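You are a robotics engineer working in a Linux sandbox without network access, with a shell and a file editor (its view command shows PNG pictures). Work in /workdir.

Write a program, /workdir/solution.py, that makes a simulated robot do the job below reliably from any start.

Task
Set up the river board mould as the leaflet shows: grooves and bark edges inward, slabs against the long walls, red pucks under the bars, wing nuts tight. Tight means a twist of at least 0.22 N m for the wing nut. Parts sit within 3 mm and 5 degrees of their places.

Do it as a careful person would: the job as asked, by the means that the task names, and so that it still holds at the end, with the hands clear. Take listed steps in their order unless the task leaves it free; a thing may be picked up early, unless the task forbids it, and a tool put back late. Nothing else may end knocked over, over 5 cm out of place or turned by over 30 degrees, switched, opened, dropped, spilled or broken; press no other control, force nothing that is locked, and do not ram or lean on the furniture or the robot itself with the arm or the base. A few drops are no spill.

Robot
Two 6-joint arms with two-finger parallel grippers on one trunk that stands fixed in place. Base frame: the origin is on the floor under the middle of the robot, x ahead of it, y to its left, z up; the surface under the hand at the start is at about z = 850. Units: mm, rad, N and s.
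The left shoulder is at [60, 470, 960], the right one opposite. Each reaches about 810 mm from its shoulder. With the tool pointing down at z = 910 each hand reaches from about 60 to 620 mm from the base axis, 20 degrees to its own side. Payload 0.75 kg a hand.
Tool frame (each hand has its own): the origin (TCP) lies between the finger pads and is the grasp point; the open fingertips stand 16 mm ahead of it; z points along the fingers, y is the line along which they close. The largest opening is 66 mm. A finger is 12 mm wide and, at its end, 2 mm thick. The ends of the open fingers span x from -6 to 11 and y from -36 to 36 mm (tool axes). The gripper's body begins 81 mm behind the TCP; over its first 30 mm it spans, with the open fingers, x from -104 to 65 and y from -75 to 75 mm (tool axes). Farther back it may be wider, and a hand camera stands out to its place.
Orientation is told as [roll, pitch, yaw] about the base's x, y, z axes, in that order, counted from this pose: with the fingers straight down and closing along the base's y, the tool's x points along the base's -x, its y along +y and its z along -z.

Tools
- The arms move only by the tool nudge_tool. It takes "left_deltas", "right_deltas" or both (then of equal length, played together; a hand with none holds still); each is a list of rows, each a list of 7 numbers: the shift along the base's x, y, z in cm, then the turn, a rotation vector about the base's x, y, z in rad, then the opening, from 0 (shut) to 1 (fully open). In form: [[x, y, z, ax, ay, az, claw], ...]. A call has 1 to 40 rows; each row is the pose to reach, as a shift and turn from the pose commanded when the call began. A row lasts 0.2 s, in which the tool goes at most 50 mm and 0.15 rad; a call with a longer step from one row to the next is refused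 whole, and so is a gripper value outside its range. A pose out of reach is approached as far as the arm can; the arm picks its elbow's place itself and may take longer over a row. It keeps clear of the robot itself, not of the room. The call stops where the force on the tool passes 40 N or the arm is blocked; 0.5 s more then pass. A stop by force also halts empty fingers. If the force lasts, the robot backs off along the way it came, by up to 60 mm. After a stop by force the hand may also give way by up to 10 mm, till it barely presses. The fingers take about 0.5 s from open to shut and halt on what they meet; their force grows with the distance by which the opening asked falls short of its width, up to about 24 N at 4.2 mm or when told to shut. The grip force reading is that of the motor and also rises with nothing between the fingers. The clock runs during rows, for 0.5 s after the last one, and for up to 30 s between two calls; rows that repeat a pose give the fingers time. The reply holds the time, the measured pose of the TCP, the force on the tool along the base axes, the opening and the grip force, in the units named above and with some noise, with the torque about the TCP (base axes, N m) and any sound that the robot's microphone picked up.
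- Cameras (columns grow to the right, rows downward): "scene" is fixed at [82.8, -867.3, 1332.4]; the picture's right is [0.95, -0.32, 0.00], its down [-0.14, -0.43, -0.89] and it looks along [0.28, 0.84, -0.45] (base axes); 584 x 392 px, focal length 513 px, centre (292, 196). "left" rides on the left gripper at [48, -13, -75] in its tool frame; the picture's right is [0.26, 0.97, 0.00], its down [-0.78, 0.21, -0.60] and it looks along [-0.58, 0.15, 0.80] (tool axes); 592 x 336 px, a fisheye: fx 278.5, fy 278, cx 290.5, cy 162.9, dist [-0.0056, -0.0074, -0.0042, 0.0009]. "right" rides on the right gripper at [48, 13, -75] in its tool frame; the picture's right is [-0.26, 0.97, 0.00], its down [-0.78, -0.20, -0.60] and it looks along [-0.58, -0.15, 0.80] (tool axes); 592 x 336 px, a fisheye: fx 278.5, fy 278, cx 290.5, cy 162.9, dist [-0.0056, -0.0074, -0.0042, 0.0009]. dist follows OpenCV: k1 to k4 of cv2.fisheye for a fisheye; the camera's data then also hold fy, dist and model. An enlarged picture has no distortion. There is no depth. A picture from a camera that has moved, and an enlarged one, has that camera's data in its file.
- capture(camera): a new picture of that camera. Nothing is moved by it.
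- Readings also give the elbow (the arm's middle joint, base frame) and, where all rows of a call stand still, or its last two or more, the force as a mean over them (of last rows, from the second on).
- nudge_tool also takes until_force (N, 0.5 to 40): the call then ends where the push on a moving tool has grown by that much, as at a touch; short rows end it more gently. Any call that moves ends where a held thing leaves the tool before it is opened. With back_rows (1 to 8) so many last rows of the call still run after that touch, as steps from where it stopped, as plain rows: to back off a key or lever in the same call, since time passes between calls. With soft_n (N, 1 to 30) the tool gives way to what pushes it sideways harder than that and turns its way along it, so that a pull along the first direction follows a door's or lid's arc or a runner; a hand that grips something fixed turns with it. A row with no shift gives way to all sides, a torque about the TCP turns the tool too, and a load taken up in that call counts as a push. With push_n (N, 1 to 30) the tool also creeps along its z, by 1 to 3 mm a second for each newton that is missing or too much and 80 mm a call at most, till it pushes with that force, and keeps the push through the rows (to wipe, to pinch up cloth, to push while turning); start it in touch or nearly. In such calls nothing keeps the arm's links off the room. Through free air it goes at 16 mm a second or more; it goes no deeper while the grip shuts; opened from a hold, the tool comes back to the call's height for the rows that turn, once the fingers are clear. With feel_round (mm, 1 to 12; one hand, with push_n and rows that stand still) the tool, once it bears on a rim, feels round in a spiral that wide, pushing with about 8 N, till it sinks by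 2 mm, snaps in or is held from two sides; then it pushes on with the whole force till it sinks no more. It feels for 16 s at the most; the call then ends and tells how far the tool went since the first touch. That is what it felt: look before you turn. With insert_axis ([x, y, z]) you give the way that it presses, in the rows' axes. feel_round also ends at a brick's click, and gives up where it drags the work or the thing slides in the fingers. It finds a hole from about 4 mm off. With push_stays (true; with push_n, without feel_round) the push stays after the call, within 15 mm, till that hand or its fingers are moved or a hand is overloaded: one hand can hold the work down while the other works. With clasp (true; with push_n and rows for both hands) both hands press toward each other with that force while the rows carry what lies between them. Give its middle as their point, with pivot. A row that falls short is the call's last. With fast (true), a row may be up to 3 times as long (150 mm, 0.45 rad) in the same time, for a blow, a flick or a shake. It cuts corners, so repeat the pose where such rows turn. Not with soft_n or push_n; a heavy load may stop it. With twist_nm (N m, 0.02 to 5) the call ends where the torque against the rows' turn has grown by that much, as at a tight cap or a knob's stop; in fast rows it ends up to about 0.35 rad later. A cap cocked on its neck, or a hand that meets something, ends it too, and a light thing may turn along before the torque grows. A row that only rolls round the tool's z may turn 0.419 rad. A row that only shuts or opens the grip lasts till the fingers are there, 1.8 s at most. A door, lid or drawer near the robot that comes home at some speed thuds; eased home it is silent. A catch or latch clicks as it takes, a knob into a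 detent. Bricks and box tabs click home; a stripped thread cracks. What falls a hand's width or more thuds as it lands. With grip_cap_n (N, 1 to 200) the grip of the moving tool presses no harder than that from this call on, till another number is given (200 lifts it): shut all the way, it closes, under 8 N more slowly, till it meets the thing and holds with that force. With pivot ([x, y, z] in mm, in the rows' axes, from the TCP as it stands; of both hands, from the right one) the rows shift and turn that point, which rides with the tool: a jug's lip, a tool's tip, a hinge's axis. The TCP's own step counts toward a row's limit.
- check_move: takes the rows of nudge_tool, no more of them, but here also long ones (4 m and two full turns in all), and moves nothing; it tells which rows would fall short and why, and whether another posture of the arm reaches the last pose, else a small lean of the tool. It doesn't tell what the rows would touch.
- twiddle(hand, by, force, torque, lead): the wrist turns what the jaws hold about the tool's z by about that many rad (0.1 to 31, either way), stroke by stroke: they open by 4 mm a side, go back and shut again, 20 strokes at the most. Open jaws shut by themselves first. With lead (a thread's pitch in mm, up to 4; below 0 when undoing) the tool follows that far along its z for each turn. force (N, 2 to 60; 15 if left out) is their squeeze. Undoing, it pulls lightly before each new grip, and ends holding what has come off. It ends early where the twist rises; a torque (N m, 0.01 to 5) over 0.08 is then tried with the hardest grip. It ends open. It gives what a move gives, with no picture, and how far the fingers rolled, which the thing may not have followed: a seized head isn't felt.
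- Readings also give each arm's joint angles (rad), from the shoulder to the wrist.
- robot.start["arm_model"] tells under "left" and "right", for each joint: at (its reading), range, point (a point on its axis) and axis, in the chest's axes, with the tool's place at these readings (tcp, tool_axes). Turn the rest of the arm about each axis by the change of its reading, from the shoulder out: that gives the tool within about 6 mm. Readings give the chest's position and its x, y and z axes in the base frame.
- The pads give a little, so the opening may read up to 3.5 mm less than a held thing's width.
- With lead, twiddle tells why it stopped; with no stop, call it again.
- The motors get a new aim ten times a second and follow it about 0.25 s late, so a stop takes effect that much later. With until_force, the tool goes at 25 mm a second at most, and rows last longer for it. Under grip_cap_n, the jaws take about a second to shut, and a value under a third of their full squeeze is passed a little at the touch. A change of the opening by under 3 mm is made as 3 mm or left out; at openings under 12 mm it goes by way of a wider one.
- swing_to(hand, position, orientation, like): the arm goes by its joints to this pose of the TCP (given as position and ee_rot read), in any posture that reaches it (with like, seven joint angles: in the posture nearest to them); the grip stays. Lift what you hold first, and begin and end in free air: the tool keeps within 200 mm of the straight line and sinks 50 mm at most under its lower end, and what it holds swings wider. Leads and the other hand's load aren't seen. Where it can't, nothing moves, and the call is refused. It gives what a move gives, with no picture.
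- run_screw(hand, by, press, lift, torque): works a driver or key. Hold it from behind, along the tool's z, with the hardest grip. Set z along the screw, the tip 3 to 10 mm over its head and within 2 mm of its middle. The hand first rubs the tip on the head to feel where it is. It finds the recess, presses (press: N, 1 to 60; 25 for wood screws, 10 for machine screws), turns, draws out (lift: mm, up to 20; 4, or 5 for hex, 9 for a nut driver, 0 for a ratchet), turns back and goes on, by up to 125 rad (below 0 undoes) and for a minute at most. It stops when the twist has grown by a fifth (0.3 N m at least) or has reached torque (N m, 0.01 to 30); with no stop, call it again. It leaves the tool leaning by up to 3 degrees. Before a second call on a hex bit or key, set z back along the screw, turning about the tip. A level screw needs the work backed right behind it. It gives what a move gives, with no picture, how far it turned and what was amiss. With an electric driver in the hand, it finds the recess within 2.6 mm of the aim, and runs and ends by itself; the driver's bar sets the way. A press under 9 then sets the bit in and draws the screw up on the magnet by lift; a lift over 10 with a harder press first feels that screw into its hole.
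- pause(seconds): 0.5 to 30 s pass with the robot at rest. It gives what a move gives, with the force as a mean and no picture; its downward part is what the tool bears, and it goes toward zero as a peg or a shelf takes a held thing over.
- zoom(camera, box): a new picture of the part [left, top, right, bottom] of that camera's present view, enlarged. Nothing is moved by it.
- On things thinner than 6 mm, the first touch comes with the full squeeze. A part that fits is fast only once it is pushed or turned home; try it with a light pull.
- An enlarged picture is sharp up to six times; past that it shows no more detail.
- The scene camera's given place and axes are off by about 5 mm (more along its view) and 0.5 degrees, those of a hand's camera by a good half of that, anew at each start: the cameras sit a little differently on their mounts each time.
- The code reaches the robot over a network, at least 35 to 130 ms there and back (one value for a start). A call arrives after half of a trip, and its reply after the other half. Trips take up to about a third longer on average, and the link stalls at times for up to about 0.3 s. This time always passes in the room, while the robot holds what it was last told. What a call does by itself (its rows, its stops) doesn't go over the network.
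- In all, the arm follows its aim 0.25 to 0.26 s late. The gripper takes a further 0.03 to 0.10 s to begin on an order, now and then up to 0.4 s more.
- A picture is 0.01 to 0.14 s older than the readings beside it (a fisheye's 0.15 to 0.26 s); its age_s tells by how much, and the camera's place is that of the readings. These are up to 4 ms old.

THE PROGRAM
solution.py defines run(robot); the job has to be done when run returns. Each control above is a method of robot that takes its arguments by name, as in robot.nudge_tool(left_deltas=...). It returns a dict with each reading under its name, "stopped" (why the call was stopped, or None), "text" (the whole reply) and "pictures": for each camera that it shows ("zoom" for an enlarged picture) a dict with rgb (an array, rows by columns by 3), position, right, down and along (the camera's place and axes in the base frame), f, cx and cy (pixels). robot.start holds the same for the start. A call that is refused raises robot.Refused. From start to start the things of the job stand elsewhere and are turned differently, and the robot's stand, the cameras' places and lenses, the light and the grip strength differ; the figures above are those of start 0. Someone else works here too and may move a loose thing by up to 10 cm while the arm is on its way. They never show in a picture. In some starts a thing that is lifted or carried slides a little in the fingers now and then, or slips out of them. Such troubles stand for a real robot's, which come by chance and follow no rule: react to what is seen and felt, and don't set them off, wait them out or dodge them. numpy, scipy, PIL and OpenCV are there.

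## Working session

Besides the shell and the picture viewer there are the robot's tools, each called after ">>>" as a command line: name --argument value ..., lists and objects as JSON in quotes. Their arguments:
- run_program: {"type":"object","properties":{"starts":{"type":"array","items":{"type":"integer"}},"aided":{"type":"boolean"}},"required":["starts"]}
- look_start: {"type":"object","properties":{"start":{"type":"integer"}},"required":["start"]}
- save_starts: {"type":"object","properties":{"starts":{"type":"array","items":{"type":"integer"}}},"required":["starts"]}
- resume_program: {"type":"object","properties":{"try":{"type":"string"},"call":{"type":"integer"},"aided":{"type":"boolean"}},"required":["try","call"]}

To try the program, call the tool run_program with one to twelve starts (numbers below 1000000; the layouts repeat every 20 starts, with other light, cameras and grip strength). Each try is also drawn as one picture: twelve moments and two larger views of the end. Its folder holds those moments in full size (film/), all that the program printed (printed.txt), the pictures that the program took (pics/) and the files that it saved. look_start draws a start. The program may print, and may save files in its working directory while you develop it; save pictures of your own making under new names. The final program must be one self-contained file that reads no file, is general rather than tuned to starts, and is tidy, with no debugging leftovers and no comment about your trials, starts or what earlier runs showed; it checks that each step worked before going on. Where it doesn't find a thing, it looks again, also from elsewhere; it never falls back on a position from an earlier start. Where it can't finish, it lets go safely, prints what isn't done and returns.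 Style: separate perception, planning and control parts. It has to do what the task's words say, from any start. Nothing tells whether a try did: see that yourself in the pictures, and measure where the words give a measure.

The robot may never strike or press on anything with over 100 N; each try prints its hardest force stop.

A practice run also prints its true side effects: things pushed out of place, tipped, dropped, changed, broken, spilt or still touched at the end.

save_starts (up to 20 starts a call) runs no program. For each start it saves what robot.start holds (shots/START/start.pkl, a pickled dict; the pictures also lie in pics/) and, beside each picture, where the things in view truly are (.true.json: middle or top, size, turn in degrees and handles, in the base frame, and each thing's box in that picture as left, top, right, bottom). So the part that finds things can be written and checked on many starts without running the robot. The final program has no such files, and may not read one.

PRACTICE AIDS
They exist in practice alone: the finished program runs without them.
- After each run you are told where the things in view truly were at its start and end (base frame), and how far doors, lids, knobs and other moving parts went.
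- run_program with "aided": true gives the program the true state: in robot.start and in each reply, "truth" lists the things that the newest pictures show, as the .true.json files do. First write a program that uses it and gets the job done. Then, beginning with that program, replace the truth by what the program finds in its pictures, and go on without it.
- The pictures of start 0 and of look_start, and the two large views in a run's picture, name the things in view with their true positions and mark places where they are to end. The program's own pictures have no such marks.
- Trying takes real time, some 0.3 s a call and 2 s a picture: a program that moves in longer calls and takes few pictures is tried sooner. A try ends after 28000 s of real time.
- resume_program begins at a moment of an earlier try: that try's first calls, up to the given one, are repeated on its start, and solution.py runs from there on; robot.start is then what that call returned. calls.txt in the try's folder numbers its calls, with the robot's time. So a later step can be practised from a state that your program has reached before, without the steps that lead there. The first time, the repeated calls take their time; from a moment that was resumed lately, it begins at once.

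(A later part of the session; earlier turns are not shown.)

```bash
cd /workdir && cat src/j_motion.py src/n_nuts.py; cat lg lr rc rp; cat replay.py
```

```text
from i_plan import *
# ======================================================================================
# Control 1: moving one arm and taking its pictures
# ======================================================================================

DEAD_BAND = np.array([3.0, 17.0, 4.0, 3.0, 6.0, 3.0]) * 1e-3
SLACK = np.array([0.6, 1.0, 1.0, 1.5, 1.5, 2.0]) * 1e-3
OWN_SAG = np.array([0.0, 2.8, 1.5, 0.0, 7.0, 0.0]) * 1e-3
COMPLIANCE = np.array([8.5, 10.0, 5.0, 8.0, 10.0, 10.0]) * 1e-3
MOST_ROWS, MOST_BIAS, EASY_BEND = 40, 0.03, 0.33


class Setback(Exception):
    """A step didn't work, and has to be planned anew."""


def row_lengths(chain, path):
    """The steps along a path of joint angles, as shares of what one row may do."""
    poses = chain.forward(np.array(path))
    turns = Rotation.from_matrix(poses[1:, :3, :3] @ np.swapaxes(poses[:-1, :3, :3], 1, 2)).magnitude()
    rolls = ~np.diff(path, axis=0)[:, :5].any(1)
    return np.maximum(np.linalg.norm(np.diff(poses[:, :3, 3], axis=0), axis=1) / 50, turns / np.where(rolls, 0.41, 0.15))


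def paced(chain, path, speed):
    """Rows of joint angles along a path, easing in and out. Speed is the share of a row's limit.
    A stretched arm goes slower, as its force reading is easily upset."""
    bends = path[1:, 2]
    lengths = np.maximum(row_lengths(chain, path) * np.maximum(speed / np.maximum(1.25 * bends ** 2, 0.12), 1),
                         speed * np.abs(np.diff(path[:, 2])) / np.maximum(0.2 * (bends - 0.2), 0.02))
    travelled = np.r_[0, np.cumsum(lengths + 1e-6)]
    for count in itertools.count(1):
        pace = np.minimum(np.minimum(np.arange(count), np.arange(count)[::-1]) + 1, 3)
        if pace.max() / pace.sum() * travelled[-1] <= speed:
            stations = np.cumsum(pace) / pace.sum() * travelled[-1]
            return np.array([np.interp(stations, travelled, column) for column in path.T]).T


class Arm:
    """The joints rest anywhere within a dead band round their command, so the command leads
    each joint by the band on the side that it is to move to. It also makes up for a load that it bears."""

    def __init__(self, robot, scene, hand):
        self.robot, self.scene, self.hand, self.chain = robot, scene, hand, hand.chain
        self.claw, self.haste, self.bearing, self.reply, self.parked = 1.0, 1.0, False, robot.start, False
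        self.bias = self.anchored_bias = np.zeros(6)
        self.resync()

    def sag(self, angles):
        """How far the joints rest beyond their command, under the weight of the arm and its load."""
        return self.hand.own_torques(angles) * OWN_SAG + self.hand.load_torques(angles) * COMPLIANCE * self.bearing

    def resync(self):
        """Start afresh from where the arm rests. Its command is then known only roughly."""
        self.aim, self.side, self.doubt, self.adrift = self.hand.angles, np.zeros(6), 0.005 ** 2, True
        self.command = self.aim - 0.85 * self.sag(self.aim)

    def anchor(self):
        """In free air, make a command that is known only roughly the true one."""
        if self.adrift:
            self.adrift, self.bias = False, self.anchored_bias
            T, name = self.chain.forward(self.command), self.hand.name
            angles = Rotation.from_matrix(T[:3, :3] @ TOOL_DOWN.T).as_euler('xyz')
            if self.take(self.robot.swing_to(hand=name, position=T[:3, 3].tolist(), orientation=angles.tolist(),
                                             like=list(self.reply[name + '_joint angles']))):
                self.resync()

    def take(self, reply):
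        self.reply = reply
        for hand in self.scene.hands:
            hand.read(reply)
        self.scene.follow_hands()
        return reply['stopped']

    def send(self, commands, **options):
        """Play commanded joint angles as rows. Returns whether a stop that the options ask for came."""
        self.parked, path = False, np.array([self.command, *commands])
        poses = self.chain.forward(path)
        poses = [poses[0]] + [blend(A, B, share) for A, B, length in zip(poses, poses[1:], row_lengths(self.chain, path))
                              for share in np.linspace(0, 1, int(length * 1.03) + 2)[1:]]
        for first in range(0, len(poses) - 1, MOST_ROWS):
            deltas = [[*(step_between(poses[first], T) * np.repeat([0.1, 1], 3)).tolist(), float(self.claw)]
                      for T in poses[first + 1:first + 1 + MOST_ROWS]]
            if self.take(self.robot.nudge_tool(**{self.hand.name + '_deltas': deltas}, **options)):
                self.resync()
                if not options:
                    self.haste = max(0.7 * self.haste, 0.4)
                    raise Setback(self.reply['stopped'])
                return True
        self.command = path[-1]
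        record(self)
        return False

    def follow(self, rows, free=True, hold=1, **options):
        """Lead the joints through rows of wanted angles. A free move teaches the arm its bias and
        ends in the middle of the dead band, where nothing creeps. Other moves go on from the last aim."""
        rows = np.array(rows)
        turning = start = self.hand.angles if free else self.aim
        leads = []
        for row in rows:
            moving = np.abs(row - turning) > SLACK
            self.side, turning = np.where(moving, np.sign(row - turning), self.side), np.where(moving, row, turning)
            leads.append(DEAD_BAND * self.side)
        commands = list(rows + self.bias - self.sag(rows) + leads)
        if self.send(commands + commands[-1:] * hold + [commands[-1] - 0.8 * leads[-1]] * free, **options):
            return True
        self.aim = rows[-1]
        if free:
            self.doubt += (0.003 * norm(rows[-1] - start)) ** 2 + 0.001 ** 2
            gain = self.doubt / (self.doubt + 0.003 ** 2)
            learned = np.clip(self.bias + gain * (rows[-1] - self.hand.angles), -MOST_BIAS, MOST_BIAS) - self.bias
            self.bias, self.doubt = self.bias + learned, self.doubt * (1 - gain)
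            self.anchored_bias = self.anchored_bias if self.adrift else self.bias
            self.adrift |= np.abs(rows[-1] - self.hand.angles).max() > 2 * MOST_BIAS
            self.aim, self.side = rows[-1] - learned + 0.2 * leads[-1], np.zeros(6)
        return False

    def glide(self, path, speed=0.7, **options):
        """Go along a path of joint angles."""
        path = [self.hand.angles if options.get('free', True) else self.aim, *path]
        dense = np.vstack([np.linspace(a, b, int(norm(b - a) / 0.05) + 2)[:-1] for a, b in zip(path, path[1:])] + path[-1:])
        return self.follow(paced(self.chain, dense, min(speed, max(speed * self.haste, 0.15))), **options)

    def through(self, poses, speed=0.2, **options):
        """Take the tool straight from pose to pose."""
        path, start = [], self.hand.tool if options.get('free', True) else self.hand.tool_at(self.aim)
        for T in poses:
            step = step_between(start, T)
            path += list(stepped(start, np.linspace(0, 1, int(norm(step * np.repeat([1, 150], 3)) / 15) + 2)[1:, None] * step))
            start = T
        return self.glide(self.reachable(np.array(path)), speed, **options)

    def dip(self, depth):
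        """Lower the tool by the shoulder alone, which keeps it best in line."""
        self.follow([self.aim + np.eye(6)[1] * depth / norm((self.hand.tool[:3, 3] - self.chain.shoulder)[:2])], free=False, hold=2)

    def roll(self, angle, step=0.39, wait=0, **options):
        """Turn the tool about its own axis by the last joint alone, after so many rows for the fingers."""
        turns = np.outer(np.r_[np.zeros(wait), np.linspace(0, angle, int(abs(angle) / step) + 2)[1:]], np.eye(6)[5])
        self.aim = self.aim + turns[-1]
        return self.send(self.command + turns, **options)

    def slide(self, direction, most, lag=3.5, first=2.5):
        """Go on in a direction till the tool stays behind its aim, as at a touch. Returns how far the aim went."""
        start, origin = self.hand.tool_at(self.aim), self.hand.tool[:3, 3]
        for way in np.arange(max(first, lag), most + lag + 2.5, 2.5):
            self.through([shifted(start, direction * way)], 0.1, free=False)
            gone = (self.hand.tool[:3, 3] - origin) @ direction
            trace('      slide', way, round(gone, 1))
            if way - gone > lag:
                break
        way = min(way, gone + 1.5)
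        self.through([shifted(start, direction * way)], 0.1, free=False)
        return way

    def relax(self):
        """Stop pressing on what the tool touches."""
        self.aim, self.side = self.hand.angles, np.zeros(6)
        self.follow([self.aim], free=False)

    def reachable(self, T):
        """Joint angles for tool poses, kept within the joints' ranges. Where the elbow would be too
        straight, the tool leans a little about its tip, and beyond that it stays short."""
        chain, outward = self.chain, unit(self.chain.wrist(T))
        excess = np.maximum(chain.span(self.hand.angles_for(T)[..., 2:3]) - chain.span(EASY_BEND), 0)
        axis, gained = np.cross(T[..., :3, 2], outward), np.minimum(excess, 15)
        R = rot(axis * gained / (chain.lengths[5] + TIP[2]) / np.maximum((axis ** 2).sum(-1, keepdims=True), 0.3)) @ T[..., :3, :3]
        angles = self.hand.angles_for(pose(apply(T, TIP) - R @ TIP - outward * (excess - gained), R))
        return np.clip(self.hand.angles + wrap(angles - self.hand.angles), *chain.limits)

    def rise(self, height, speed=0.2, **options):
        return self.glide(raised_angles(self.hand, np.tile(self.hand.angles, (4, 1)), np.linspace(0, height, 5)[1:]), speed, **options)

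    def misses(self, T, points):
        """How far points of the tool are from where they would be with the tool at T."""
        return apply(T, points) - apply(self.hand.tool, points)

    def home_in(self, T, tolerance, points=TIP[None], height=1.5, tries=6):
        """Correct until points of the tool are over their places at the pose T. Returns False if
        something keeps the tool from coming down."""
        bias, unmade, misses = self.bias, 0, self.misses(T, points)
        for attempt in range(tries):
            slack, turn = 1 + attempt / tries / 2, norm(step_between(self.hand.tool, T)[3:])
            trace('      home', attempt, misses.ravel(), round(turn / DEG, 1))
            if np.linalg.norm(misses[:, :2], axis=1).max() < tolerance * slack and np.abs(misses[:, 2]).max() < height * slack \
                    and turn < 1.2 * DEG * slack:
                break
            self.follow([self.reachable(T)])
            wanted, misses = -misses[:, 2].mean(), self.misses(T, points)
            unmade = unmade + wanted if -misses[:, 2].mean() > max(0.8 * wanted, height) else 0
            if unmade > 12:
                self.bias = bias
                self.relax()
                return False
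        return True

    @property
    def twist(self):
        """The torque with which the tool turns something clockwise about its own axis."""
        return -np.dot(self.reply[self.hand.name + '_moment'], self.hand.tool[:3, 2])

    def set_opening(self, opening, **options):
        self.claw = np.clip(opening / FULL_OPENING, 0, 1)
        return self.send([self.command] * 2, **options)

    def shoot_wide(self):
        return Shot(self.hand, self.robot.zoom(camera=self.hand.name, box=[100, 0, 492, 220])['pictures']['zoom'])

    def shoot(self, points, least=130):
        """An enlarged picture that shows these points, at least so many pixels to each side."""
        lens, local = self.hand.lens, apply(inv(self.hand.tool @ self.hand.mount), np.atleast_2d(points))
        off_axis = np.arctan2(np.linalg.norm(local[:, :2], axis=1), local[:, 2])
        size = np.array(lens['rgb'].shape[1::-1])
        pixels = np.clip(unit(local[:, :2]) * off_axis[:, None] * lens['f'] + [lens['cx'], lens['cy']],
                         [size[0] * 0.15, 0], [size[0] * 0.85, size[1]])
        middle = (pixels.min(0) + pixels.max(0)) / 2
        half = np.maximum(np.ptp(pixels, axis=0) / 2 + 10, least)
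        box = np.r_[np.maximum(middle - half, 0), np.minimum(middle + half, size)]
        reply = self.robot.zoom(camera=self.hand.name, box=box.tolist())
        return Shot(self.hand, reply['pictures']['zoom'])

    @property
    def parking(self):
        return self.chain.inverse(pose(self.chain.shoulder * [1, 1.02, 1] + [200, 0, 140], TOOL_DOWN))

    def park(self, path=()):
        self.anchor()
        self.glide([*path, self.parking])
        self.parked = True
from m_refind import *
# ======================================================================================
# Control 5: running the wing nuts down, with the fingers as a fork round the hub
# ======================================================================================

PITCH, MOST_STROKES = 1.25, 24
TOUCH_TWIST, TIGHT_TWIST = 0.25, 0.55
FORK_GAP, FORK_CLEAR = 22.0, 53.0
FORK_POINT, NUT_POINT = np.array([0.0, 0.0, 9.0]), np.array([0.0, 0.0, 16.0])
STROKE_END, WINGS_FREE, WINGS_DRIVEN = 1.9, 0.15, 0.8


def wing_angle(hand, angles, nut):
    """By how much a nut's wings are behind the tool's x, for a tool that turns clockwise."""
    return wrap(heading(nut.T[:3, 0]) - heading(hand.tool_at(angles)[:3, 0]), np.pi)


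def fork_angles(hand, nut):
    """The joint angles at which a stroke on a nut starts, and their cost. The last joint's axis passes
    through the nut as steeply as it can, and the wings stand clear of the fingers."""
    leans, point = np.arange(0, 30, 1.0) * DEG, apply(nut.T, NUT_POINT)
    R = rot_z(heading(point - hand.chain.shoulder)) @ axis_turns(1, -leans) @ TOOL_DOWN
    angles = hand.angles_for(pose(point - R @ FORK_POINT, R))
    costs = strain(hand.chain, angles) + 25 * leans ** 2
    best = angles[costs.argmin()]
    best[5] = wrap(best[5] + WINGS_FREE - wing_angle(hand, best, nut) + 1.1, np.pi) - 1.1
    return best, costs.min()


class Screwing:
    """Half a turn at each stroke: the fingers close to a fork and roll, then open and roll back."""

    def __init__(self, worker, nut):
        self.worker, self.nut = worker, nut
        self.hand = min(worker.arms, key=lambda hand: fork_angles(hand, nut)[1])
        self.arm = worker.arms[self.hand]

    @property
    def start(self):
        return self.hand.tool_at(fork_angles(self.hand, self.nut)[0])

    @property
    def height(self):
        """How far the nut is over its seat."""
        return misplacement(self.worker.plate.T, self.nut, self.nut.place)[2]

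    def approach(self):
        worker, arm = self.worker, self.arm
        worker.travel(arm, worker.hover(arm, self.start, FORK_CLEAR, 15), FORK_CLEAR)
        if not worker.observe(arm, self.nut, 0.3):
            raise Lost(self.nut)
        arm.through([self.start])

    def pull(self):
        """Turn on in small steps till the twist at rest is well over what counts as tight."""
        for _ in range(14):
            if self.arm.twist > TIGHT_TWIST or self.hand.angles[5] > self.hand.chain.limits[1, 5] - 0.15:
                break
            self.arm.roll(0.08)
            trace('      pull', round(self.hand.angles[5], 3), round(self.arm.twist, 2))
        return self.arm.twist > TIGHT_TWIST

    def stroke(self):
        """Returns whether the stroke was held up, and whether the nut has come tight."""
        arm, hand, nut = self.arm, self.hand, self.nut
        miss = arm.misses(self.start, FORK_POINT)
        if norm(miss[:2]) > 2 or abs(miss[2]) > 3 or abs(wing_angle(hand, hand.angles, nut) - WINGS_FREE) > 0.3:
            arm.home_in(self.start, 1.5, FORK_POINT[None], 2.5, 3)
        driven_from = hand.angles[5] + WINGS_DRIVEN - wing_angle(hand, hand.angles, nut)
        arm.claw = FORK_GAP / FULL_OPENING
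        stopped = arm.roll(STROKE_END - hand.angles[5], 0.39 if self.height > 1.6 else 0.18, wait=2, twist_nm=TOUCH_TWIST)
        tight = stopped and self.height < 2 and self.pull()
        turn = max(hand.angles[5] - driven_from, 0)
        nut.T = lifted(nut.T @ pose(R=rot_z(-turn)), -min(turn * PITCH / (2 * np.pi), max(self.height, 0)))
        self.worker.scene.loosen(nut, spread([0, 0, 0.4], [0, 0, 8]))
        arm.claw = FORK_CLEAR / FULL_OPENING
        arm.roll(-0.4 if tight else fork_angles(hand, nut)[0][5] - hand.angles[5], wait=2)
        trace('   stroke', stopped, tight, round(turn, 2), round(self.height, 2))
        return stopped, tight

    def run(self):
        self.approach()
        for _ in range(MOST_STROKES):
            stopped, tight = self.stroke()
            if stopped or not self.worker.observe(self.arm, self.nut, 0):
                self.arm.rise(45)
                self.worker.jostled(1)
                if not self.worker.observe(self.arm, self.nut, 0.3):
                    raise Lost(self.nut)
                self.nut.tight = tight and self.height < 1.2
                if self.nut.tight:
                    return
                self.approach()
        raise Setback('a nut does not run down')
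#!/bin/bash
# show the log of the newest (or given) run, compactly
d=${1:-$(ls -d /workdir/runs/*|tail -1)}; echo $d
grep -v "${2:-NOPE}" $d/log.txt | sed 's/  */ /g; s/\[ /[/g; s/ \]/]/g; s/ [0-9]*r\]/]/; s/long wall/LW/g; s/end wall/EW/g; s/wing nut/nut/g; s/ slab//g' | tr -d "'" | cut -c1-200
#!/bin/bash
# lr run from to [exclude]
./lg runs/$1 "${4:-home [1-9]\| CK }" | awk -v a=$2 -v b=$3 '{n=substr($1,2)+0; if(n>=a&&n<=b)print}' | cut -c1-${W:-150}
#!/bin/bash
awk -v a=$2 -v b=$3 '$1>=a && $1<=b {printf "%d %s cmd %.2f %.2f %.2f %.2f %.2f %.2f | ang %.2f %.2f %.2f %.2f %.2f %.2f | bias %.0f %.0f %.0f %.0f %.0f %.0f | F %.0f %.0f %.0f\n",$1,$3,$4,$5,$6,$7,$8,$9,$10,$11,$12,$13,$14,$15,$16*1000,$17*1000,$18*1000,$19*1000,$20*1000,$21*1000,$22,$23,$24}' runs/$1/rec.txt
#!/usr/bin/env python3
import sys; sys.path.insert(0,'/workdir')
from harness import *
r=Replay(sys.argv[1]); hand=sys.argv[2]
for n in range(int(sys.argv[3]),int(sys.argv[4])+1):
    name,x=r.replies[n]
    if name=='zoom': print(n,'zoom'); continue
    print(n,name,x['clock'],x[hand+'_position'],x[hand+'_ee_rot'],'F',x[hand+'_force'],'M',x[hand+'_moment'],'w',x[hand+'_width'],np.array(x[hand+'_joint angles'])[[0,1,3,4,5,6]],(x['stopped'] or '')[:60])
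"""replay(run, ck, last) re-runs the job offline from a checkpoint with the recorded replies."""
import sys; sys.path.insert(0,'/workdir')
from drive import *
def replay(run,ck,last,log=False,snaps=False):
    bot=Replay(run,last); job,places,in_a_row=load(f'/workdir/runs/{run}/c{ck}.ck',bot); upgrade(job)
    os.makedirs('/workdir/tmp/w/snap',exist_ok=True); os.chdir('/workdir/tmp/w')
    L.out=sys.stdout if log else open(os.devnull,'w'); L.ck=lambda *a:None; L.rec=lambda a:None; L.snap=snap if snaps else (lambda *a,**k:None); L.t0=time.time()
    try:
        if in_a_row: job.recover(places,in_a_row)
        for p in job.steps[job.steps.index(places):]: job.complete(p)
    except Replay.End as e: print('END',e)
    return job
def harvest(run,ck,last,first=0):
    """Save the state before each observe call, to /workdir/tmp/obs/RUN_CALL.ck"""
    os.makedirs('/workdir/tmp/obs',exist_ok=True); old=Worker.observe
    def observe(self,*a,**k):
        if L.calls+1>=first: save(f'/workdir/tmp/obs/{run}_{L.calls+1}',(self,a,k))
        return old(self,*a,**k)
    Worker.observe=observe
    try: return replay(run,ck,last)
    finally: Worker.observe=old
def reobserve(run,call,bot=None,log=True):
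    os.makedirs('/workdir/tmp/w/snap',exist_ok=True); os.chdir('/workdir/tmp/w')
    L.out=sys.stdout if log else open(os.devnull,'w'); L.snap=snap; L.t0=time.time()
    w,a,k=load(f'/workdir/tmp/obs/{run}_{call}.ck',bot or Replay(run))
    return w,a,w.observe(*a,**k)
```

```bash
cd /workdir && W=170 ./lr 038_start48 625 700 "learn\| fit \|seek\|home [1-9]\|CK\|slips" | tail -70; grep -A14 CRASH runs/038_start48/log.txt | cut -c1-160
```

```text
[626 1355s] saw washer 0.68 [0.09 -0.02 0.15 -0.25 -0.06 -0.]
[628 1357s] saw washer 0.7 [-0.06 0. 0.05 0.13 0.15 0.01]
[628 1357s] home 0 [-0.69 0.83 1.12 -0.69 0.83 1.12] 0.3
[629 1359s] misses [-0.34 0.31 -1.64 -0.34 0.31 -1.64]
[630 1360s] misses [0.01 0.51 -1.37 0.01 0.51 -1.37]
[630 1360s] misses [0.01 0.51 -1.37 0.01 0.51 -1.37]
[632 1366s] saw washer 0.78 [0. 0.03 0.03 0.02 0.06 0.]
[632 1366s] misses [-1.54 -0.46 -0.77 -1.54 -0.46 -0.77]
[633 1367s] misses [-1.55 -0.42 -0.83 -1.55 -0.42 -0.83]
[635 1368s] saw washer 0.68 [0.01 -0.06 0.05 -0.11 -0. 0.01]
[637 1370s] saw washer 0.71 [0.02 0.13 -0.06 -0.1 -0.02 0.01]
[637 1370s] home 0 [-0.98 -0.43 -1.78 -0.98 -0.43 -1.78] 0.2
[640 1374s] misses [0.39 -0.59 -2.9 0.39 -0.59 -2.9]
[641 1375s] misses [0.72 0.03 -2.81 0.72 0.03 -2.81]
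[641 1375s] misses [0.72 0.03 -2.81 0.72 0.03 -2.81]
[643 1381s] saw washer 0.79 [0.01 -0.01 0.05 0.07 0.07 0.]
[643 1381s] misses [-0.66 -0.41 1.1 -0.66 -0.41 1.1]
[644 1382s] misses [-0.58 -0.45 1.62 -0.58 -0.45 1.62]
[646 1384s] saw washer 0.71 [0.01 -0.08 0.09 -0.38 -0.12 -0.]
[649 1387s] saw washer 0.68 [-0. 0.02 0.08 0.06 -0.01 0.]
[649 1387s] release cost 0.3578530151738373
[652 1402s] saw washer 0.7 [0.05 0.32 -0.44 -1.1 1.44 0.01]
[654 1404s] saw washer 0.75 [-0. 0. 0.05 -0.3 0.42 0.]
[654 1404s] home 0 [-0.02 -1.36 -4.01 -0.02 -1.36 -4.01] 0.4
[657 1407s] misses [0.95 -0.34 0.48 0.95 -0.34 0.48]
[657 1407s] misses [0.95 -0.34 0.48 0.95 -0.34 0.48]
[661 1411s] saw washer 0.73 [0.1 0.36 0.02 -0. -0. -0.01]
[661 1411s] placed [-0.78 -1.07 0.02 0. -0. -0.46]
[665 1424s] mould 0.76
[665 1424s] === move washer right place 0.6 [0. -0. 1.] lean 5
[668 1436s] saw washer 0.69 [-0.05 0.01 0.04 0. -0.01 -0.]
[668 1436s] home 0 [2.74 -1.49 -10.33] 0.1
[670 1439s] home 0 [0.06 0.4 -0.54] 0.4
[672 1441s] shut 21.8 23.7 skew 0.2
[674 1443s] saw washer 0.64 [0.54 0.15 -0.81 -1. 2.2 0.]
[674 1443s] release cost 0.27426603640407754
[677 1466s] STOPPED nudge_tool stopped in row 19 (right hand): the held thing left the tool; the commanded pose is now the measured one
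[677 1466s] SOUND heard: thud, thud, thud
[687 1498s] mould 0.83
[691 1507s] refind [0.43, 0.45]
[700 1539s] CRASH Traceback (most recent call last):
[700 1539s 2712r] CRASH Traceback (most recent call last):
  File "/workdir/src/o_job.py", line 164, in run
    self.complete(places)
    ~~~~~~~~~~~~~^^^^^^^^
  File "/workdir/drive.py", line 10, in some
    if first<=i<n: complete(self,places)
                   ~~~~~~~~^^^^^^^^^^^^^
  File "/workdir/src/o_job.py", line 129, in complete
    self.recover(places, in_a_row)
    ~~~~~~~~~~~~^^^^^^^^^^^^^^^^^^
  File "/workdir/src/o_job.py", line 117, in recover
    for found in self.finder.refind(part, self.vacant(places)):
                 ~~~~~~~~~~~~~~~~~~^^^^^^^^^^^^^^^^^^^^^^^^^^^
  File "/workdir/src/m_refind.py", line 117, in refind
    results.append(self.where_it_fell(kind, lost.T, shots))
```

```bash
cd /workdir && grep FINAL runs/038_start50/log.txt | cut -c1-150 | sed 's/  */ /g'; ./lg runs/038_start50 | grep "===\|!!!\|STOP\|CRASH\|no plan\|blocked\|SOUND\|push\|placed" | cut -c1-140 | head -50
```

```text
[1057 2358s 4191r] FINAL ['a walnut slab is not in its place'] 
 FINAL long wall [-0.21 -0.82 -0.03 0.05 0.01 -0.06] 
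 FINAL bar [ 0.04 0.69 -0.07 -0. 0.01 0.39] 
 FINAL bar [-0.47 0.27 0.04 0.02 -0. -0.03] 
 FINAL ash slab [ 1.59 0.88 0.07 -0.04 -0.01 0.09] 
 FINAL puck [-0.75 -0.68 0.05 0. 0. -0. ] 
 FINAL puck [ 1.18 0.32 0.2 0. 0.01 -0. ] 
 FINAL puck [ 0.82 0. 0.14 -0. -0. -0. ] 
 FINAL puck [ 0.49 0.31 0.12 0. -0. 0. ] 
 FINAL end wall [ 0.04 -0.07 -0.02 -0. 0.01 0.2 ] 
 FINAL end wall [-0.08 -0.1 -0.01 0. -0.01 -0.02] 
 FINAL washer [-0.12 0.24 0.04 0. 0. -0. ] 
 FINAL washer [-0.14 0.06 -0.02 0.01 -0. -0. ] 
 FINAL washer [ 0.11 0.14 -0.02 -0. -0. -0. ] 
 FINAL washer [-0.24 0.05 0.03 0. 0. -0. ] 
 FINAL wing nut [ 0.02 -0.02 -0.08 -0.01 -0.05 0. ] 
 FINAL wing nut [ 0.22 0.01 0.2 0. -0.01 -0. ] 
 FINAL wing nut [-0.09 0.04 -0.09 -0.02 -0.02 0. ] 
 FINAL wing nut [-0.09 0.11 0.28 0.03 -0.01 -0. ] 
 FINAL long wall [ 0.02 0.58 0.1 -0.03 -0. -0.05] 
 FINAL walnut slab [-3.16 -0.71 0.12 0.09 -0.05 0.13]
[43 90s] === move LW right place 10.4 [60. 0. 28.] lean 35
[69 164s] placed [-0.02 0.32 0.07 -0.02 -0.01 -0.01]
[69 164s] === move LW right stop 19.3 [-30. -0. 28.] lean 46
[76 179s] STOPPED nudge_tool stopped in row 11 (right hand): the arm was blocked; the commanded pose is now the measured one
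[76 179s] !!! SETBACK stopped in row 11 (right hand): the arm was blocked; the commanded pose is now the measured one
[81 185s] STOPPED nudge_tool stopped in row 9 (right hand): the arm was blocked; the commanded pose is now the measured one
[81 185s] !!! SETBACK stopped in row 9 (right hand): the arm was blocked; the commanded pose is now the measured one
[86 192s] STOPPED nudge_tool stopped in row 11 (right hand): the arm was blocked; the commanded pose is now the measured one
[86 192s] !!! SETBACK stopped in row 11 (right hand): the arm was blocked; the commanded pose is now the measured one
[100 236s] === move LW right stop 23.7 [-60. 0. 28.] lean 46
[110 270s] STOPPED nudge_tool stopped in row 9 (right hand): the arm was blocked; the commanded pose is now the measured one
[110 270s] !!! SETBACK stopped in row 9 (right hand): the arm was blocked; the commanded pose is now the measured one
[115 277s] STOPPED nudge_tool stopped in row 10 (right hand): the arm was blocked; the commanded pose is now the measured one
[115 277s] !!! SETBACK stopped in row 10 (right hand): the arm was blocked; the commanded pose is now the measured one
[131 302s] placed [-0.65 0.06 0.08 -0. -0.03 -0.15]
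[132 304s] === move LW right place 5.5 [-30. 0. 28.] lean 35
[157 342s] placed [-0.01 0.61 -0.03 -0.03 -0. 0.02]
[157 342s] === move EW left place 0.8 [0. -0. 20.] lean 15
[191 407s] placed [-0.32 -0.07 0.11 0. -0.01 -0.18]
[191 407s] === move EW left stop 6.1 [0. -0. 20.] lean 10
[216 463s] placed [-0.27 3.21 0.13 -0.01 -0.01 0.37]
[216 463s] === move EW right place 0.4 [-0. -0. 20.] lean 15
[254 554s] placed [0.82 -0.25 -0. -0. 0.02 -0.06]
[254 554s] === move walnut left place 3.1 [0. 3.75 17.] lean 0
[286 620s] placed [-2.31 -0.47 0.04 -0. -0.02 -0.04]
[286 620s] push plan left 0.2579634158818149 17 -2.2754655198393072 [22.62 22.44]
[296 641s] !!! SETBACK lost a walnut
[304 660s] === move ash left place 3.2 [-13.9 -1.25 17.] lean 20
[333 718s] placed [0.84 -1.02 -0.1 0. 0.02 0.09]
[333 718s] push plan left 0.420211796053527 13 -3.3810108773656635 [23.81 24.24]
[348 739s] pushed 34.710572923864184 [-0.63 0.15]
[348 739s] === move puck right place 0.3 [-0. 0. 7.] lean 10
[369 789s] placed [0.03 -0.1 0.07 -0. 0. -0.07]
[369 789s] === move puck right place 0.3 [0. 0. 7.] lean 15
[387 823s] placed [-0.13 0.14 0.09 -0. 0. 0.04]
[387 823s] === move puck right stop 5.6 [-0. 0. 7.] lean 15
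[407 883s] placed [0.5 0.49 0.12 -0. -0. -0.21]
[407 883s] === move puck left place 0.3 [0. 0. 7.] lean 10
[432 938s] placed [1.11 0.34 0.08 -0. -0. -0.12]
[432 938s] === move puck right stop 5.6 [-0. 0. 7.] lean 15
[453 1004s] placed [2.04 0.06 0.1 -0. -0. -0.1]
[453 1004s] === move puck left place 0.3 [0. 0. 7.] lean 10
[476 1064s] placed [-0.7 -0.68 -0.01 0. 0. -0.13]
[476 1064s] === move bar right place 0.5 [-0. -0. 8.] lean 20
[500 1113s] placed [-0.74 0.43 -0.09 0.02 -0.01 0.01]
[500 1113s] === move bar right stop 6.1 [-0. 0. 8.] lean 25
[522 1177s] placed [0.65 -0.27 -0.19 0.02 -0.01 0.29]
[522 1177s] === move bar left place 0.5 [0. 0. 8.] lean 20
[548 1230s] placed [0.78 0.07 -0.03 0. 0.01 -0.13]
[548 1230s] === move washer right place 0.4 [0. -0. 1.] lean 10
```

```bash
cd /workdir && cat src/c_parts.py; W=200 ./lr 038_start50 254 304 "learn\|seek\|home [1-9]\|CK\|slips" | tail -70; ls runs/038_start50 | grep -v "\.ck" 
```

```text
from b_shapes import *
# ======================================================================================
# The kit. In the mould's frame the origin is the middle of the plate's top, x runs along
# the long walls and y points away from the robot. A part's origin is the middle of its foot.
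# ======================================================================================

ANY, DARK, WHITE, METAL, MIRROR, RED, HOLE, WALNUT, ASH = range(9)

TABLE_Z, BOARD_THICKNESS, PLATE_HEIGHT = 850.0, 12.0, 17.0
BOARD = ((-490.0, 490.0), (-110.0, 240.0))
PLATE = (340.0, 210.0, 15.0)
STUD_X, STUD_Y, STUD_TOP, STUD_RADIUS = 80.0, 87.5, 74.0, 3.9
LONG_WALL = (340.0, 25.0, 40.0)
GROOVE = (139.5, 160.5, 6.5)
END_WALL = (162.0, 20.0, 40.0)
SLAB_LENGTH, SLAB_HEIGHT, SLAB_BACK = 278.0, 25.0, 23.5
ASH_WIDTHS = [55.6, 56.4, 56.5, 54.5, 50.3, 46.9, 43.9, 43.6, 44.1, 44.5, 43.8, 41.5, 39.1, 38.6, 40.3, 43.2, 46.2, 49.5, 52.3, 52.3, 50.5]
WALNUT_WIDTHS = [39.8, 43.5, 46.9, 50.1, 51.9, 51.6, 50.6, 50.8, 52.0, 53.6, 54.5, 53.2, 49.7, 46.5, 43.1, 40.3, 39.6, 40.7, 41.9, 41.7, 40.5]
BAR = (209.6, 27.6, 16.0)
PUCK_RADIUS, PUCK_HEIGHT, PUCK_Y = 14.9, 14.0, 53.5
WASHER_RADIUS, WASHER_HEIGHT = 11.85, 2.0
HUB_RADIUS, HUB_HEIGHT, WING_THICKNESS = 8.0, 11.7, 3.3
WING = [(7.0, 1.4), (12.5, 2.8), (20.35, 12.1), (20.2, 20.4), (12.5, 20.3), (7.0, 10.5)]


def plate_shape(size=PLATE, top=STUD_TOP, sx=STUD_X, sy=STUD_Y, radius=STUD_RADIUS, face=2.85, inset=0.3):
    shape = Shape(5.0)
    length, width, height = size
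    shape.prism(rectangle(length, width), -height, -inset, DARK, uprights=False)
    shape.solids.append(Solid(extruded(rectangle(length, width), -height, -inset)))
    for x, y in itertools.product((-sx, sx), (-sy, sy)):
        shape.shaft((x, y), radius, 10, top - 20, ANY)
        shape.shaft((x, y), radius, top - 18, top - 1.5, METAL)
        shape.rim((x, y, top), face, 1, ANY, count=20)
        shape.cylinder((x, y), radius, 0, top - 1)
    return shape


def long_wall_shape(size=LONG_WALL, groove=GROOVE, hole=4.45, sx=STUD_X):
    """The grooves are on the +y side."""
    shape = Shape(4.0)
    (x, y), height, (a, b, depth) = (size[0] / 2, size[1] / 2), size[2], groove
    shape.prism([(-x, -y), (x, -y), (x, y), (b, y), (b, y - depth), (a, y - depth), (a, y),
                 (-a, y), (-a, y - depth), (-b, y - depth), (-b, y), (-x, y)], 0, height, WHITE)
    for side in (-1, 1):
        shape.rim((side * sx, 0, height), hole, 1, HOLE, hole=True, count=20)
    for xs, ys in (((-x, x), (-y, y - depth)), ((-a, a), (0, y)), ((b, x), (0, y)), ((-x, -b), (0, y))):
        shape.solids.append(Solid(box_corners(xs, ys, (0, height))))
    return shape


def block_shape(size, look):
    shape = Shape(3.0)
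    shape.prism(rectangle(*size[:2]), 0, size[2], look)
    shape.solids.append(Solid(extruded(rectangle(*size[:2]), 0, size[2])))
    return shape


def bar_shape(size=BAR, hole=4.9, sy=STUD_Y):
    shape = block_shape(size, METAL)
    for side in (-1, 1):
        shape.rim((side * sy, 0, size[2]), hole, 1, HOLE, hole=True, count=20)
    return shape


def slab_shape(widths, length=SLAB_LENGTH, height=SLAB_HEIGHT):
    """The sawn edge is at y = -SLAB_BACK and the bark on the +y side."""
    shape = Shape(3.5, flaw=0.7)
    bark = np.c_[np.linspace(-length / 2, length / 2, len(widths)), np.array(widths) - SLAB_BACK]
    shape.prism(np.vstack([bark[[0, -1]] * [1, 0] - [0, SLAB_BACK], bark[::-1]]), 0, height, ANY)
    for i in range(0, len(bark) - 1, 4):
        piece = bark[i:i + 5]
        shape.solids.append(Solid(extruded(np.vstack([piece, piece[[0, -1]] * [1, 0] - [0, SLAB_BACK]]), 0, height)))
    return shape


def disc_shape(radius, height, look, bore=None):
    shape = Shape(2.0)
    shape.rim((0, 0, height), radius, 1, look, count=40)
    shape.rim((0, 0, 0), radius, -1, look, count=40)
    if bore:
        shape.rim((0, 0, height), bore, 1, HOLE, hole=True, count=20)
    else:
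        shape.shaft((0, 0), radius, 0, height, look)
    shape.cylinder((0, 0), radius, 0, height)
    return shape


def nut_shape(radius=HUB_RADIUS, height=HUB_HEIGHT, wing=WING, thickness=WING_THICKNESS, bore=4.9):
    """The wings lie along x."""
    shape = Shape(1.2, shiny=True)
    shape.rim((0, 0, height), radius, 1, METAL, count=32)
    shape.rim((0, 0, height), bore, 1, ANY, hole=True, count=20)
    shape.rim((0, 0, 0), radius, -1, METAL, count=32)
    shape.cylinder((0, 0), radius, 0, height)
    for turn in (0, np.pi):
        frame = pose(R=rot_z(turn) @ rot(EX * np.pi / 2))
        shape.prism(wing, -thickness / 2, thickness / 2, METAL, frame, skip=(len(wing) - 1,))
        shape.solids.append(Solid(apply(frame, extruded(np.array(wing), -thickness / 2, thickness / 2))))
    return shape


UPRIGHT, ON_SIDE = np.eye(3), rot(EX * np.pi / 2)


class Kind:
    """A sort of part. It is sought with its foot at the given heights over the board, and its
    shape repeats after a turn by period about its z."""

    def __init__(self, name, shape, look, count, mass, period, heights=(0,), rests=(UPRIGHT,)):
        self.name, self.shape, self.look, self.count, self.mass = name, shape, look, count, mass
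        self.period, self.heights, self.rests = period, heights, rests

    def resting(self, R, z):
        """The pose in which the part, turned by R, stands on the level z with its middle at x = y = 0."""
        return pose([*-(R @ self.shape.centre)[:2], z - (self.shape.corners @ R[2]).min()], R)


BASE_PLATE = Kind('plate', plate_shape(), DARK, 1, 0, np.pi)
LONG = Kind('long wall', long_wall_shape(), WHITE, 2, 0.32, 2 * np.pi)
END = Kind('end wall', block_shape(END_WALL, WHITE), WHITE, 2, 0.12, np.pi, (0, -BOARD_THICKNESS / 2, -BOARD_THICKNESS),
           (UPRIGHT, ON_SIDE))
ASH_SLAB = Kind('ash slab', slab_shape(ASH_WIDTHS), ASH, 1, 0.22, 2 * np.pi)
WALNUT_SLAB = Kind('walnut slab', slab_shape(WALNUT_WIDTHS), WALNUT, 1, 0.21, 2 * np.pi)
PUCK = Kind('puck', disc_shape(PUCK_RADIUS, PUCK_HEIGHT, RED), RED, 4, 0.01, 0)
CLAMP = Kind('bar', bar_shape(), METAL, 2, 0.25, np.pi)
WASHER = Kind('washer', disc_shape(WASHER_RADIUS, WASHER_HEIGHT, METAL, 4.4), MIRROR, 4, 0.006, 0, (8, 0))
NUT = Kind('wing nut', nut_shape(), MIRROR, 4, 0.025, np.pi, rests=(UPRIGHT, ON_SIDE))

# The gripper, in the tool's frame. A finger is a wedge that touches with its tip.
TIP = np.array([3.8, 0.0, 16.0])
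FULL_OPENING = 66.0
GRIPPER_BODY = [box_corners((-30, 24), (-77, 77), (-108, -80)), box_corners((-42, 18), (-24, 24), (-160, -100)),
                np.vstack([box_corners((-115, -68), (-24, 24), (-135, -102)), box_corners((-60, -30), (-24, 24), (-155, -125))]),
                box_corners((-28, 28), (-38, 38), (-230, -150))]
CAMERA_BODY = box_corners((20, 67), (-28, 28), (-100, -70))


@functools.lru_cache(maxsize=None)
def gripper_shape(opening):
    shape = Shape(1.5)
    for side in (-1, 1):
        def points(rows):
            return np.array([(x, side * (opening / 2 + y), z) for x, y, z in rows])

        tip = points([(8.8, -0.15, 16), (-1.25, -0.15, 16), (8.8, 1.8, 16), (-1.25, 1.8, 16)])
        root = points([(17.7, 4.3, -29), (-17.35, 4.3, -29), (17.7, 21.55, -29), (-17.35, 21.55, -29)])
        inner, outer = unit([0, -side * 45, -4.45]), unit([0, side * 45, 19.75])
        shape.line(tip[0], tip[1], inner, EZ, DARK)
        shape.line(tip[1], root[1], inner, unit([-45, 0, 16.1]), DARK)
        shape.line(tip[2], root[2], unit([45, 0, 8.9]), outer, DARK)
        knuckle = points([(x, y, z) for x, z in ((17.7, -29), (-17.35, -29), (27, -47), (27, -57), (-30, -55),
                                                 (18, -82), (-26, -82)) for y in (4.3, 27)])
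        shape.solids += [Solid(np.vstack([tip, root])), Solid(knuckle)]
    shape.solids += [Solid(corners) for corners in GRIPPER_BODY]
    return shape
[254 554s] fit right [0.74 331.] [0.06 0.08 -0.01 -0.05 -0.01 -0.03] [LW 0.52, bar 0.87, EW 0.72]
[254 554s] saw EW 0.72 [-0.78 -1.1 -0. 0.02 0. -0.09]
[254 554s] placed [0.82 -0.25 -0. -0. 0.02 -0.06]
[254 554s] === move walnut left place 3.1 [0. 3.75 17.] lean 0
[258 579s] fit left [0.69 305.] [-0.21 -0.05 0.25 -0.02 -0.02 0.02] [plate 0.05, walnut 0.87, EW 0.27]
[258 579s] saw walnut 0.86 [-0.02 0.06 -0. 0. 0. -0.]
[258 579s] home 0 [-0.75 -2.36 -9.07] 0.4
[260 582s] home 0 [0.49 0.31 -1.55] 0.3
[261 584s] shut 54.8 54.5 skew 0.2
[263 586s] fit left [0.71 395.] [-0.05 0.13 -0.41 0.03 0.05 0.01] [plate 0.05, LW 0.73, walnut 0.93, EW 0.57]
[263 586s] saw walnut 0.92 [1.28 0.06 -0.35 0.02 0.19 -0.02]
[263 586s] release cost 1.572653704359906
[265 593s] fit left [0.8 826.] [-0.03 0.08 0.16 0.01 -0.01 0.03] [bar 0.79, walnut 0.89, EW 0.40, LW 0.84]
[265 593s] saw walnut 0.89 [0. 0.41 -0.25 -0.25 0.01 -0.01]
[266 593s] fit left [0.77 799.] [0.01 -0.06 -0.04 -0.01 0.01 -0.01] [bar 0.72, walnut 0.89, EW 0.43, LW 0.77]
[266 593s] mould 0.6
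[268 598s] fit left [0.77 912.] [0.06 -0.03 -0.15 0.01 0. 0.02] [LW 0.73, bar 0.74, walnut 0.84, EW 0.89, LW 0.94]
[268 598s] saw walnut 0.84 [0.07 0. -0.29 -0.08 0.01 0.]
[268 598s] home 0 [-1.38 2.03 -5.04 -1.46 1.8 -9.56] 1.1
[272 604s] slide 3.5 4.7
[273 605s] slide 6.0 6.7
[274 606s] slide 8.5 7.7
[275 607s] slide 11.0 7.9
[276 608s] slide 13.5 8.2
[280 612s] fit left [0.8 720.] [0.03 -0.06 0.11 -0.06 -0.04 0.04] [LW 0.71, bar 0.87, walnut 0.93, EW 0.83, LW 0.71]
[280 612s] saw walnut 0.93 [0.09 -0.5 -0.04 -2.2 0.19 0.02]
[280 612s] misses [0.42 -2.6 25.47 0.22 -2.81 14.15]
[282 616s] misses [-0.15 -0.15 0.32 -0.24 -0.14 0.53]
[282 616s] misses [-0.15 -0.15 0.32 -0.24 -0.14 0.53]
[286 620s] fit left [0.76 405.] [-0.02 -0.01 -0.14 0.03 0.01 0.] [LW 0.65, walnut 0.90, EW 0.71]
[286 620s] saw walnut 0.9 [0.06 -0.65 0.04 -0.02 0. -0.08]
[286 620s] placed [-2.31 -0.47 0.04 -0. -0.02 -0.04]
[286 620s] push plan left 0.2579634158818149 17 -2.2754655198393072 [22.62 22.44]
[288 628s] fit left [0.8 314.] [0.05 0.03 -0.3 0.02 -0.01 0.03] [LW 1.00, walnut 0.71, LW 1.00]
[288 628s] saw walnut 0.71 [0.07 -0.27 0.02 0. -0. -0.03]
[289 630s] home 0 [0.81 -1.61 3.25] 1.1
[290 632s] home 0 [0.51 -0.43 -0.6] 0.1
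[291 634s] slide 33.53020627394005 27.2
[296 641s] fit left [0.63 390.] [0.05 0.04 -0.23 -0.03 0.03 -0.01] [LW 0.99, walnut 0.33, LW 0.99]
[296 641s] fit left [0.63 392.] [0.36 0.5 -0.81 0.02 0.12 -0.03] [LW 0.99, walnut 0.26, LW 0.99]
[300 651s] fit left [0.79 1265.] [0.12 0.08 -0.11 0.04 0.08 0.] [plate 0.49, LW 0.97, bar 0.43, bar 0.67, walnut 0.80, ash 0.91, EW 0.67, EW 0.56, LW 0.82]
[300 651s] mould 0.72
[302 654s] fit left [0.81 1127.] [0.11 0.01 0.04 0.01 -0.04 -0.04] [plate 0.64, LW 0.96, bar 0.68, bar 0.69, ash 0.83, EW 0.66, EW 0.77, LW 0.80]
[304 660s] fit left [0.84 1021.] [0.18 0.06 -0. -0.04 -0.02 0.01] [plate 0.67, LW 0.97, bar 0.83, ash 0.77, EW 0.76, EW 0.77, LW 0.89]
[304 660s] refind [0.9, 1.0]
[304 660s] found walnut [369.63 33.49 879.01] -95.53658747694611 [0. -0. 1.]
[304 660s] fit left [0.83 1178.] [0.07 0. -0.01 0.03 -0. -0.04] [plate 0.65, LW 0.96, bar 0.68, bar 0.69, ash 0.83, EW 0.74, EW 0.81, LW 0.83, walnut 0.92]
[304 660s] fit left [0.87 1082.] [0.14 0.04 -0.01 -0.03 -0.01 0.01] [plate 0.65, LW 0.97, bar 0.83, ash 0.77, EW 0.80, EW 0.83, LW 0.91, walnut 0.90]
[304 660s] === move ash left place 3.2 [-13.9 -1.25 17.] lean 20
calls.txt
film
film.png
log.txt
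pics
printed.txt
rec.txt
replies.pk
snap
solution.py
```

```bash
cd /workdir && grep -A40 CRASH runs/038_start48/log.txt | tail -26 | cut -c1-160; W=200 ./lr 038_start48 596 626 "learn\|seek\|home [1-9]\|CK\|slips\| fit "; ./rp 038_start48 right 672 679; ./rc 038_start48 672 679
```

```text
  File "/workdir/src/m_refind.py", line 117, in refind
    results.append(self.where_it_fell(kind, lost.T, shots))
                   ~~~~~~~~~~~~~~~~~~^^^^^^^^^^^^^^^^^^^^^
  File "/workdir/src/m_refind.py", line 91, in where_it_fell
    results.append(tried(kind, fallen(kind, stepped(rolled, step), relief), shots, self.scene.parts, 3))
                               ~~~~~~^^^^^^^^^^^^^^^^^^^^^^^^^^^^^^^^^^^^^
  File "/workdir/src/m_refind.py", line 17, in fallen
    T = turned(T, rot_between(EZ, planes[heights.argmin(), :3]), centre)
                                         ~~~~~~~~~~~~~~^^
ValueError: attempt to get argmin of an empty sequence

[705 1557s 2742r]    fit left [   0.83 1228.  ] [ 0.02 -0.09  0.31 -0.08  0.04 -0.02] ['plate 0.49', 'long wall 0.63', 'bar 0.83', 'bar 0.83', 'walnut slab 0.88
[707 1562s 2751r]    fit left [   0.81 1208.  ] [-0.02  0.05 -0.06 -0.01  0.04 -0.08] ['plate 0.79', 'long wall 0.82', 'bar 0.95', 'bar 0.86', 'walnut slab 0.74
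[708 1568s 2759r] FINAL ['a washer is not in its place', 'a wing nut is not in its place'] 
   FINAL long wall [-0.39  0.67  0.09 -0.04  0.01  0.01] 
   FINAL bar [ 0.42 -0.19 -0.1   0.03  0.    0.05] 
   FINAL bar [ 1.22  0.35 -0.06  0.04  0.01  0.06] 
   FINAL walnut slab [-1.91 -0.92  0.1   0.03 -0.02  0.2 ] 
   FINAL ash slab [ 1.78  1.11  0.02 -0.02  0.02  0.06] 
   FINAL puck [-0.02 -1.32  0.02  0.    0.    0.  ] 
   FINAL puck [-0.7  -0.47  0.02  0.    0.    0.  ] 
   FINAL puck [-1.75 -0.05  0.    0.   -0.   -0.  ] 
   FINAL puck [-1.1   0.49  0.14 -0.    0.    0.  ] 
   FINAL end wall [ 0.14 -0.05 -0.03  0.02  0.02 -0.02] 
   FINAL end wall [-0.22  0.33  0.01 -0.   -0.02  0.14] 
   FINAL long wall [-0.28 -0.81 -0.19  0.12  0.03 -0.01]
[596 1295s] misses [0.21 -0.49 -1.01 0.18 -0.77 -2.37]
[596 1295s] misses [0.21 -0.49 -1.01 0.18 -0.77 -2.37]
[597 1296s] misses [0.33 -0.58 1.12 0.31 -0.82 0.35]
[597 1296s] misses [0.33 -0.58 1.12 0.31 -0.82 0.35]
[601 1300s] saw bar 0.93 [0.08 -1.31 -0.18 0.01 -0.03 -0.07]
[601 1300s] placed [0.97 0.19 -0.18 0.02 0.01 -0.12]
[601 1300s] === move washer right place 0.4 [-0. 0. 1.] lean 10
[604 1315s] saw washer 0.93 [-0.47 -0.02 -0.01 -0. 0. -2.28]
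[604 1315s] home 0 [-0.76 -0.77 -9.01] 0.2
[606 1318s] home 0 [-0.22 0.18 -0.92] 0.2
[607 1319s] shut 22.9 23.7 skew 2.1
[609 1322s] saw washer 0.77 [0.16 0.12 0.23 0.29 -0.71 0.]
[609 1322s] release cost 0.27335064842768697
[612 1335s] saw washer 0.61 [0.03 0.3 1.05 -1.05 -0.34 0.03]
[613 1335s] mould 0.89
[615 1339s] saw washer 0.69 [0.08 0.13 -0.06 0.08 0.2 0.01]
[615 1339s] home 0 [0.7 -0.4 -7.18 0.7 -0.4 -7.18] 0.2
[620 1345s] misses [0.17 -0.11 -1.31 0.17 -0.11 -1.31]
[621 1346s] misses [0.25 0.34 0.07 0.25 0.34 0.07]
[621 1346s] misses [0.25 0.34 0.07 0.25 0.34 0.07]
[623 1352s] saw washer 0.8 [0.02 0.06 0.21 0.13 0.13 0.01]
[623 1352s] misses [-1.71 -0.66 -0.76 -1.71 -0.66 -0.76]
[624 1354s] misses [-1.44 -0.24 0.49 -1.44 -0.24 0.49]
[626 1355s] saw washer 0.68 [0.09 -0.02 0.15 -0.25 -0.06 -0.]
672 nudge_tool 1441.1 [348.6, -241.3, 877.7] [0.011, 0.054, 0.382] F [-3.1, -1.4, 10.8] M [0.13, -0.02, -0.02] w 21.8 [0.66 0.23 1.91 0.03 1.05 0.26] 
673 nudge_tool 1443.3 [348.0, -242.7, 900.1] [0.009, 0.063, 0.382] F [-1.4, -1.9, -2.4] M [0.08, -0.09, -0.02] w 21.8 [0.65 0.19 1.88 0.03 1.13 0.26] 
674 zoom
675 nudge_tool 1452.6 [361.7, -145.2, 958.9] [0.016, 0.011, 1.556] F [-4.9, -5.0, -1.7] M [0.09, -0.09, 0.01] w 21.8 [ 0.82  0.33  1.46  0.01  1.37 -0.74] 
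676 nudge_tool 1461.2 [335.2, -39.5, 987.9] [-0.03, 0.028, 2.862] F [-4.5, -7.2, -2.9] M [0.08, -0.12, -0.01] w 21.8 [ 1.01  0.53  1.04 -0.02  1.53 -1.85] 
677 nudge_tool 1466.1 [307.6, 2.4, 991.5] [-0.021, 0.065, -2.826] F [-2.9, -3.6, -2.5] M [0.13, 0.0, 0.02] w 0.0 [ 1.1   0.62  0.89 -0.03  1.58 -2.36] stopped in row 19 (right hand): the held thing left the tool
678 nudge_tool 1467.2 [307.4, 2.1, 993.2] [-0.019, 0.063, -2.826] F [-3.8, -5.6, -2.7] M [0.1, -0.01, -0.01] w 0.0 [ 1.1   0.62  0.88 -0.03  1.59 -2.36] 
679 nudge_tool 1468.4 [308.1, 2.5, 989.6] [-0.019, 0.066, -2.826] F [3.2, 5.8, 1.4] M [-0.12, 0.1, 0.03] w 14.1 [ 1.1   0.62  0.89 -0.03  1.57 -2.36] 
672 1 cmd 0.66 -1.13 1.71 0.02 1.05 0.26 | ang 0.66 -1.15 1.72 0.03 1.05 0.26 | bias -1 1 -0 -1 1 1 | F -3 -1 11
673 1 cmd 0.66 -1.21 1.68 0.03 1.13 0.26 | ang 0.65 -1.18 1.69 0.03 1.13 0.26 | bias -1 1 -0 -1 1 1 | F -1 -2 -2
678 1 cmd 1.10 -0.78 0.68 -0.03 1.58 -2.36 | ang 1.10 -0.76 0.68 -0.03 1.59 -2.36 | bias 0 -0 -1 -1 0 2 | F -4 -6 -3
679 1 cmd 1.10 -0.78 0.68 -0.03 1.58 -2.36 | ang 1.10 -0.76 0.69 -0.03 1.57 -2.36 | bias 0 -0 -1 -1 0 2 | F 3 6 1
```

```bash
cd /workdir && for d in runs/03[678]*; do echo $d $(grep "FINAL \(walnut\|ash\)" $d/log.txt | sed 's/  */ /g; s/FINAL //' | cut -d' ' -f1,3,4,5 | tr '\n' ' '); done; cat runs/038_start50/printed.txt | head -20; tail -5 runs/038_start50/calls.txt
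```

```text
runs/036_start0
runs/037_start20 slab [-0.16 -0.75 slab [ 0.97
runs/038_start41 slab [-2.15 -0.52 slab [ 0.36
runs/038_start42 slab [-1.92 0.52 slab [-1.87 -0.53
runs/038_start43 slab [-1.85 -0.67 slab [ 1.48
runs/038_start44 slab [0.01 1.67 slab [ 0.78
runs/038_start45 slab [-1.49 -0.43 slab [ 1.36
runs/038_start47 slab [ 1.13 slab [-0.75 0.81
runs/038_start48 slab [-1.91 -0.92 slab [ 1.78
runs/038_start50 slab [ 1.59 slab [-3.16 -0.71
runs/038_start51
runs/038_start59 slab [ 1.15 slab [-0.87 1.06
Not done: a walnut slab is not in its place.
1053 2346.3 s nudge_tool
1054 2346.4 s zoom
1055 2353.0 s nudge_tool
1056 2353.1 s zoom
1057 2358.4 s nudge_tool
```

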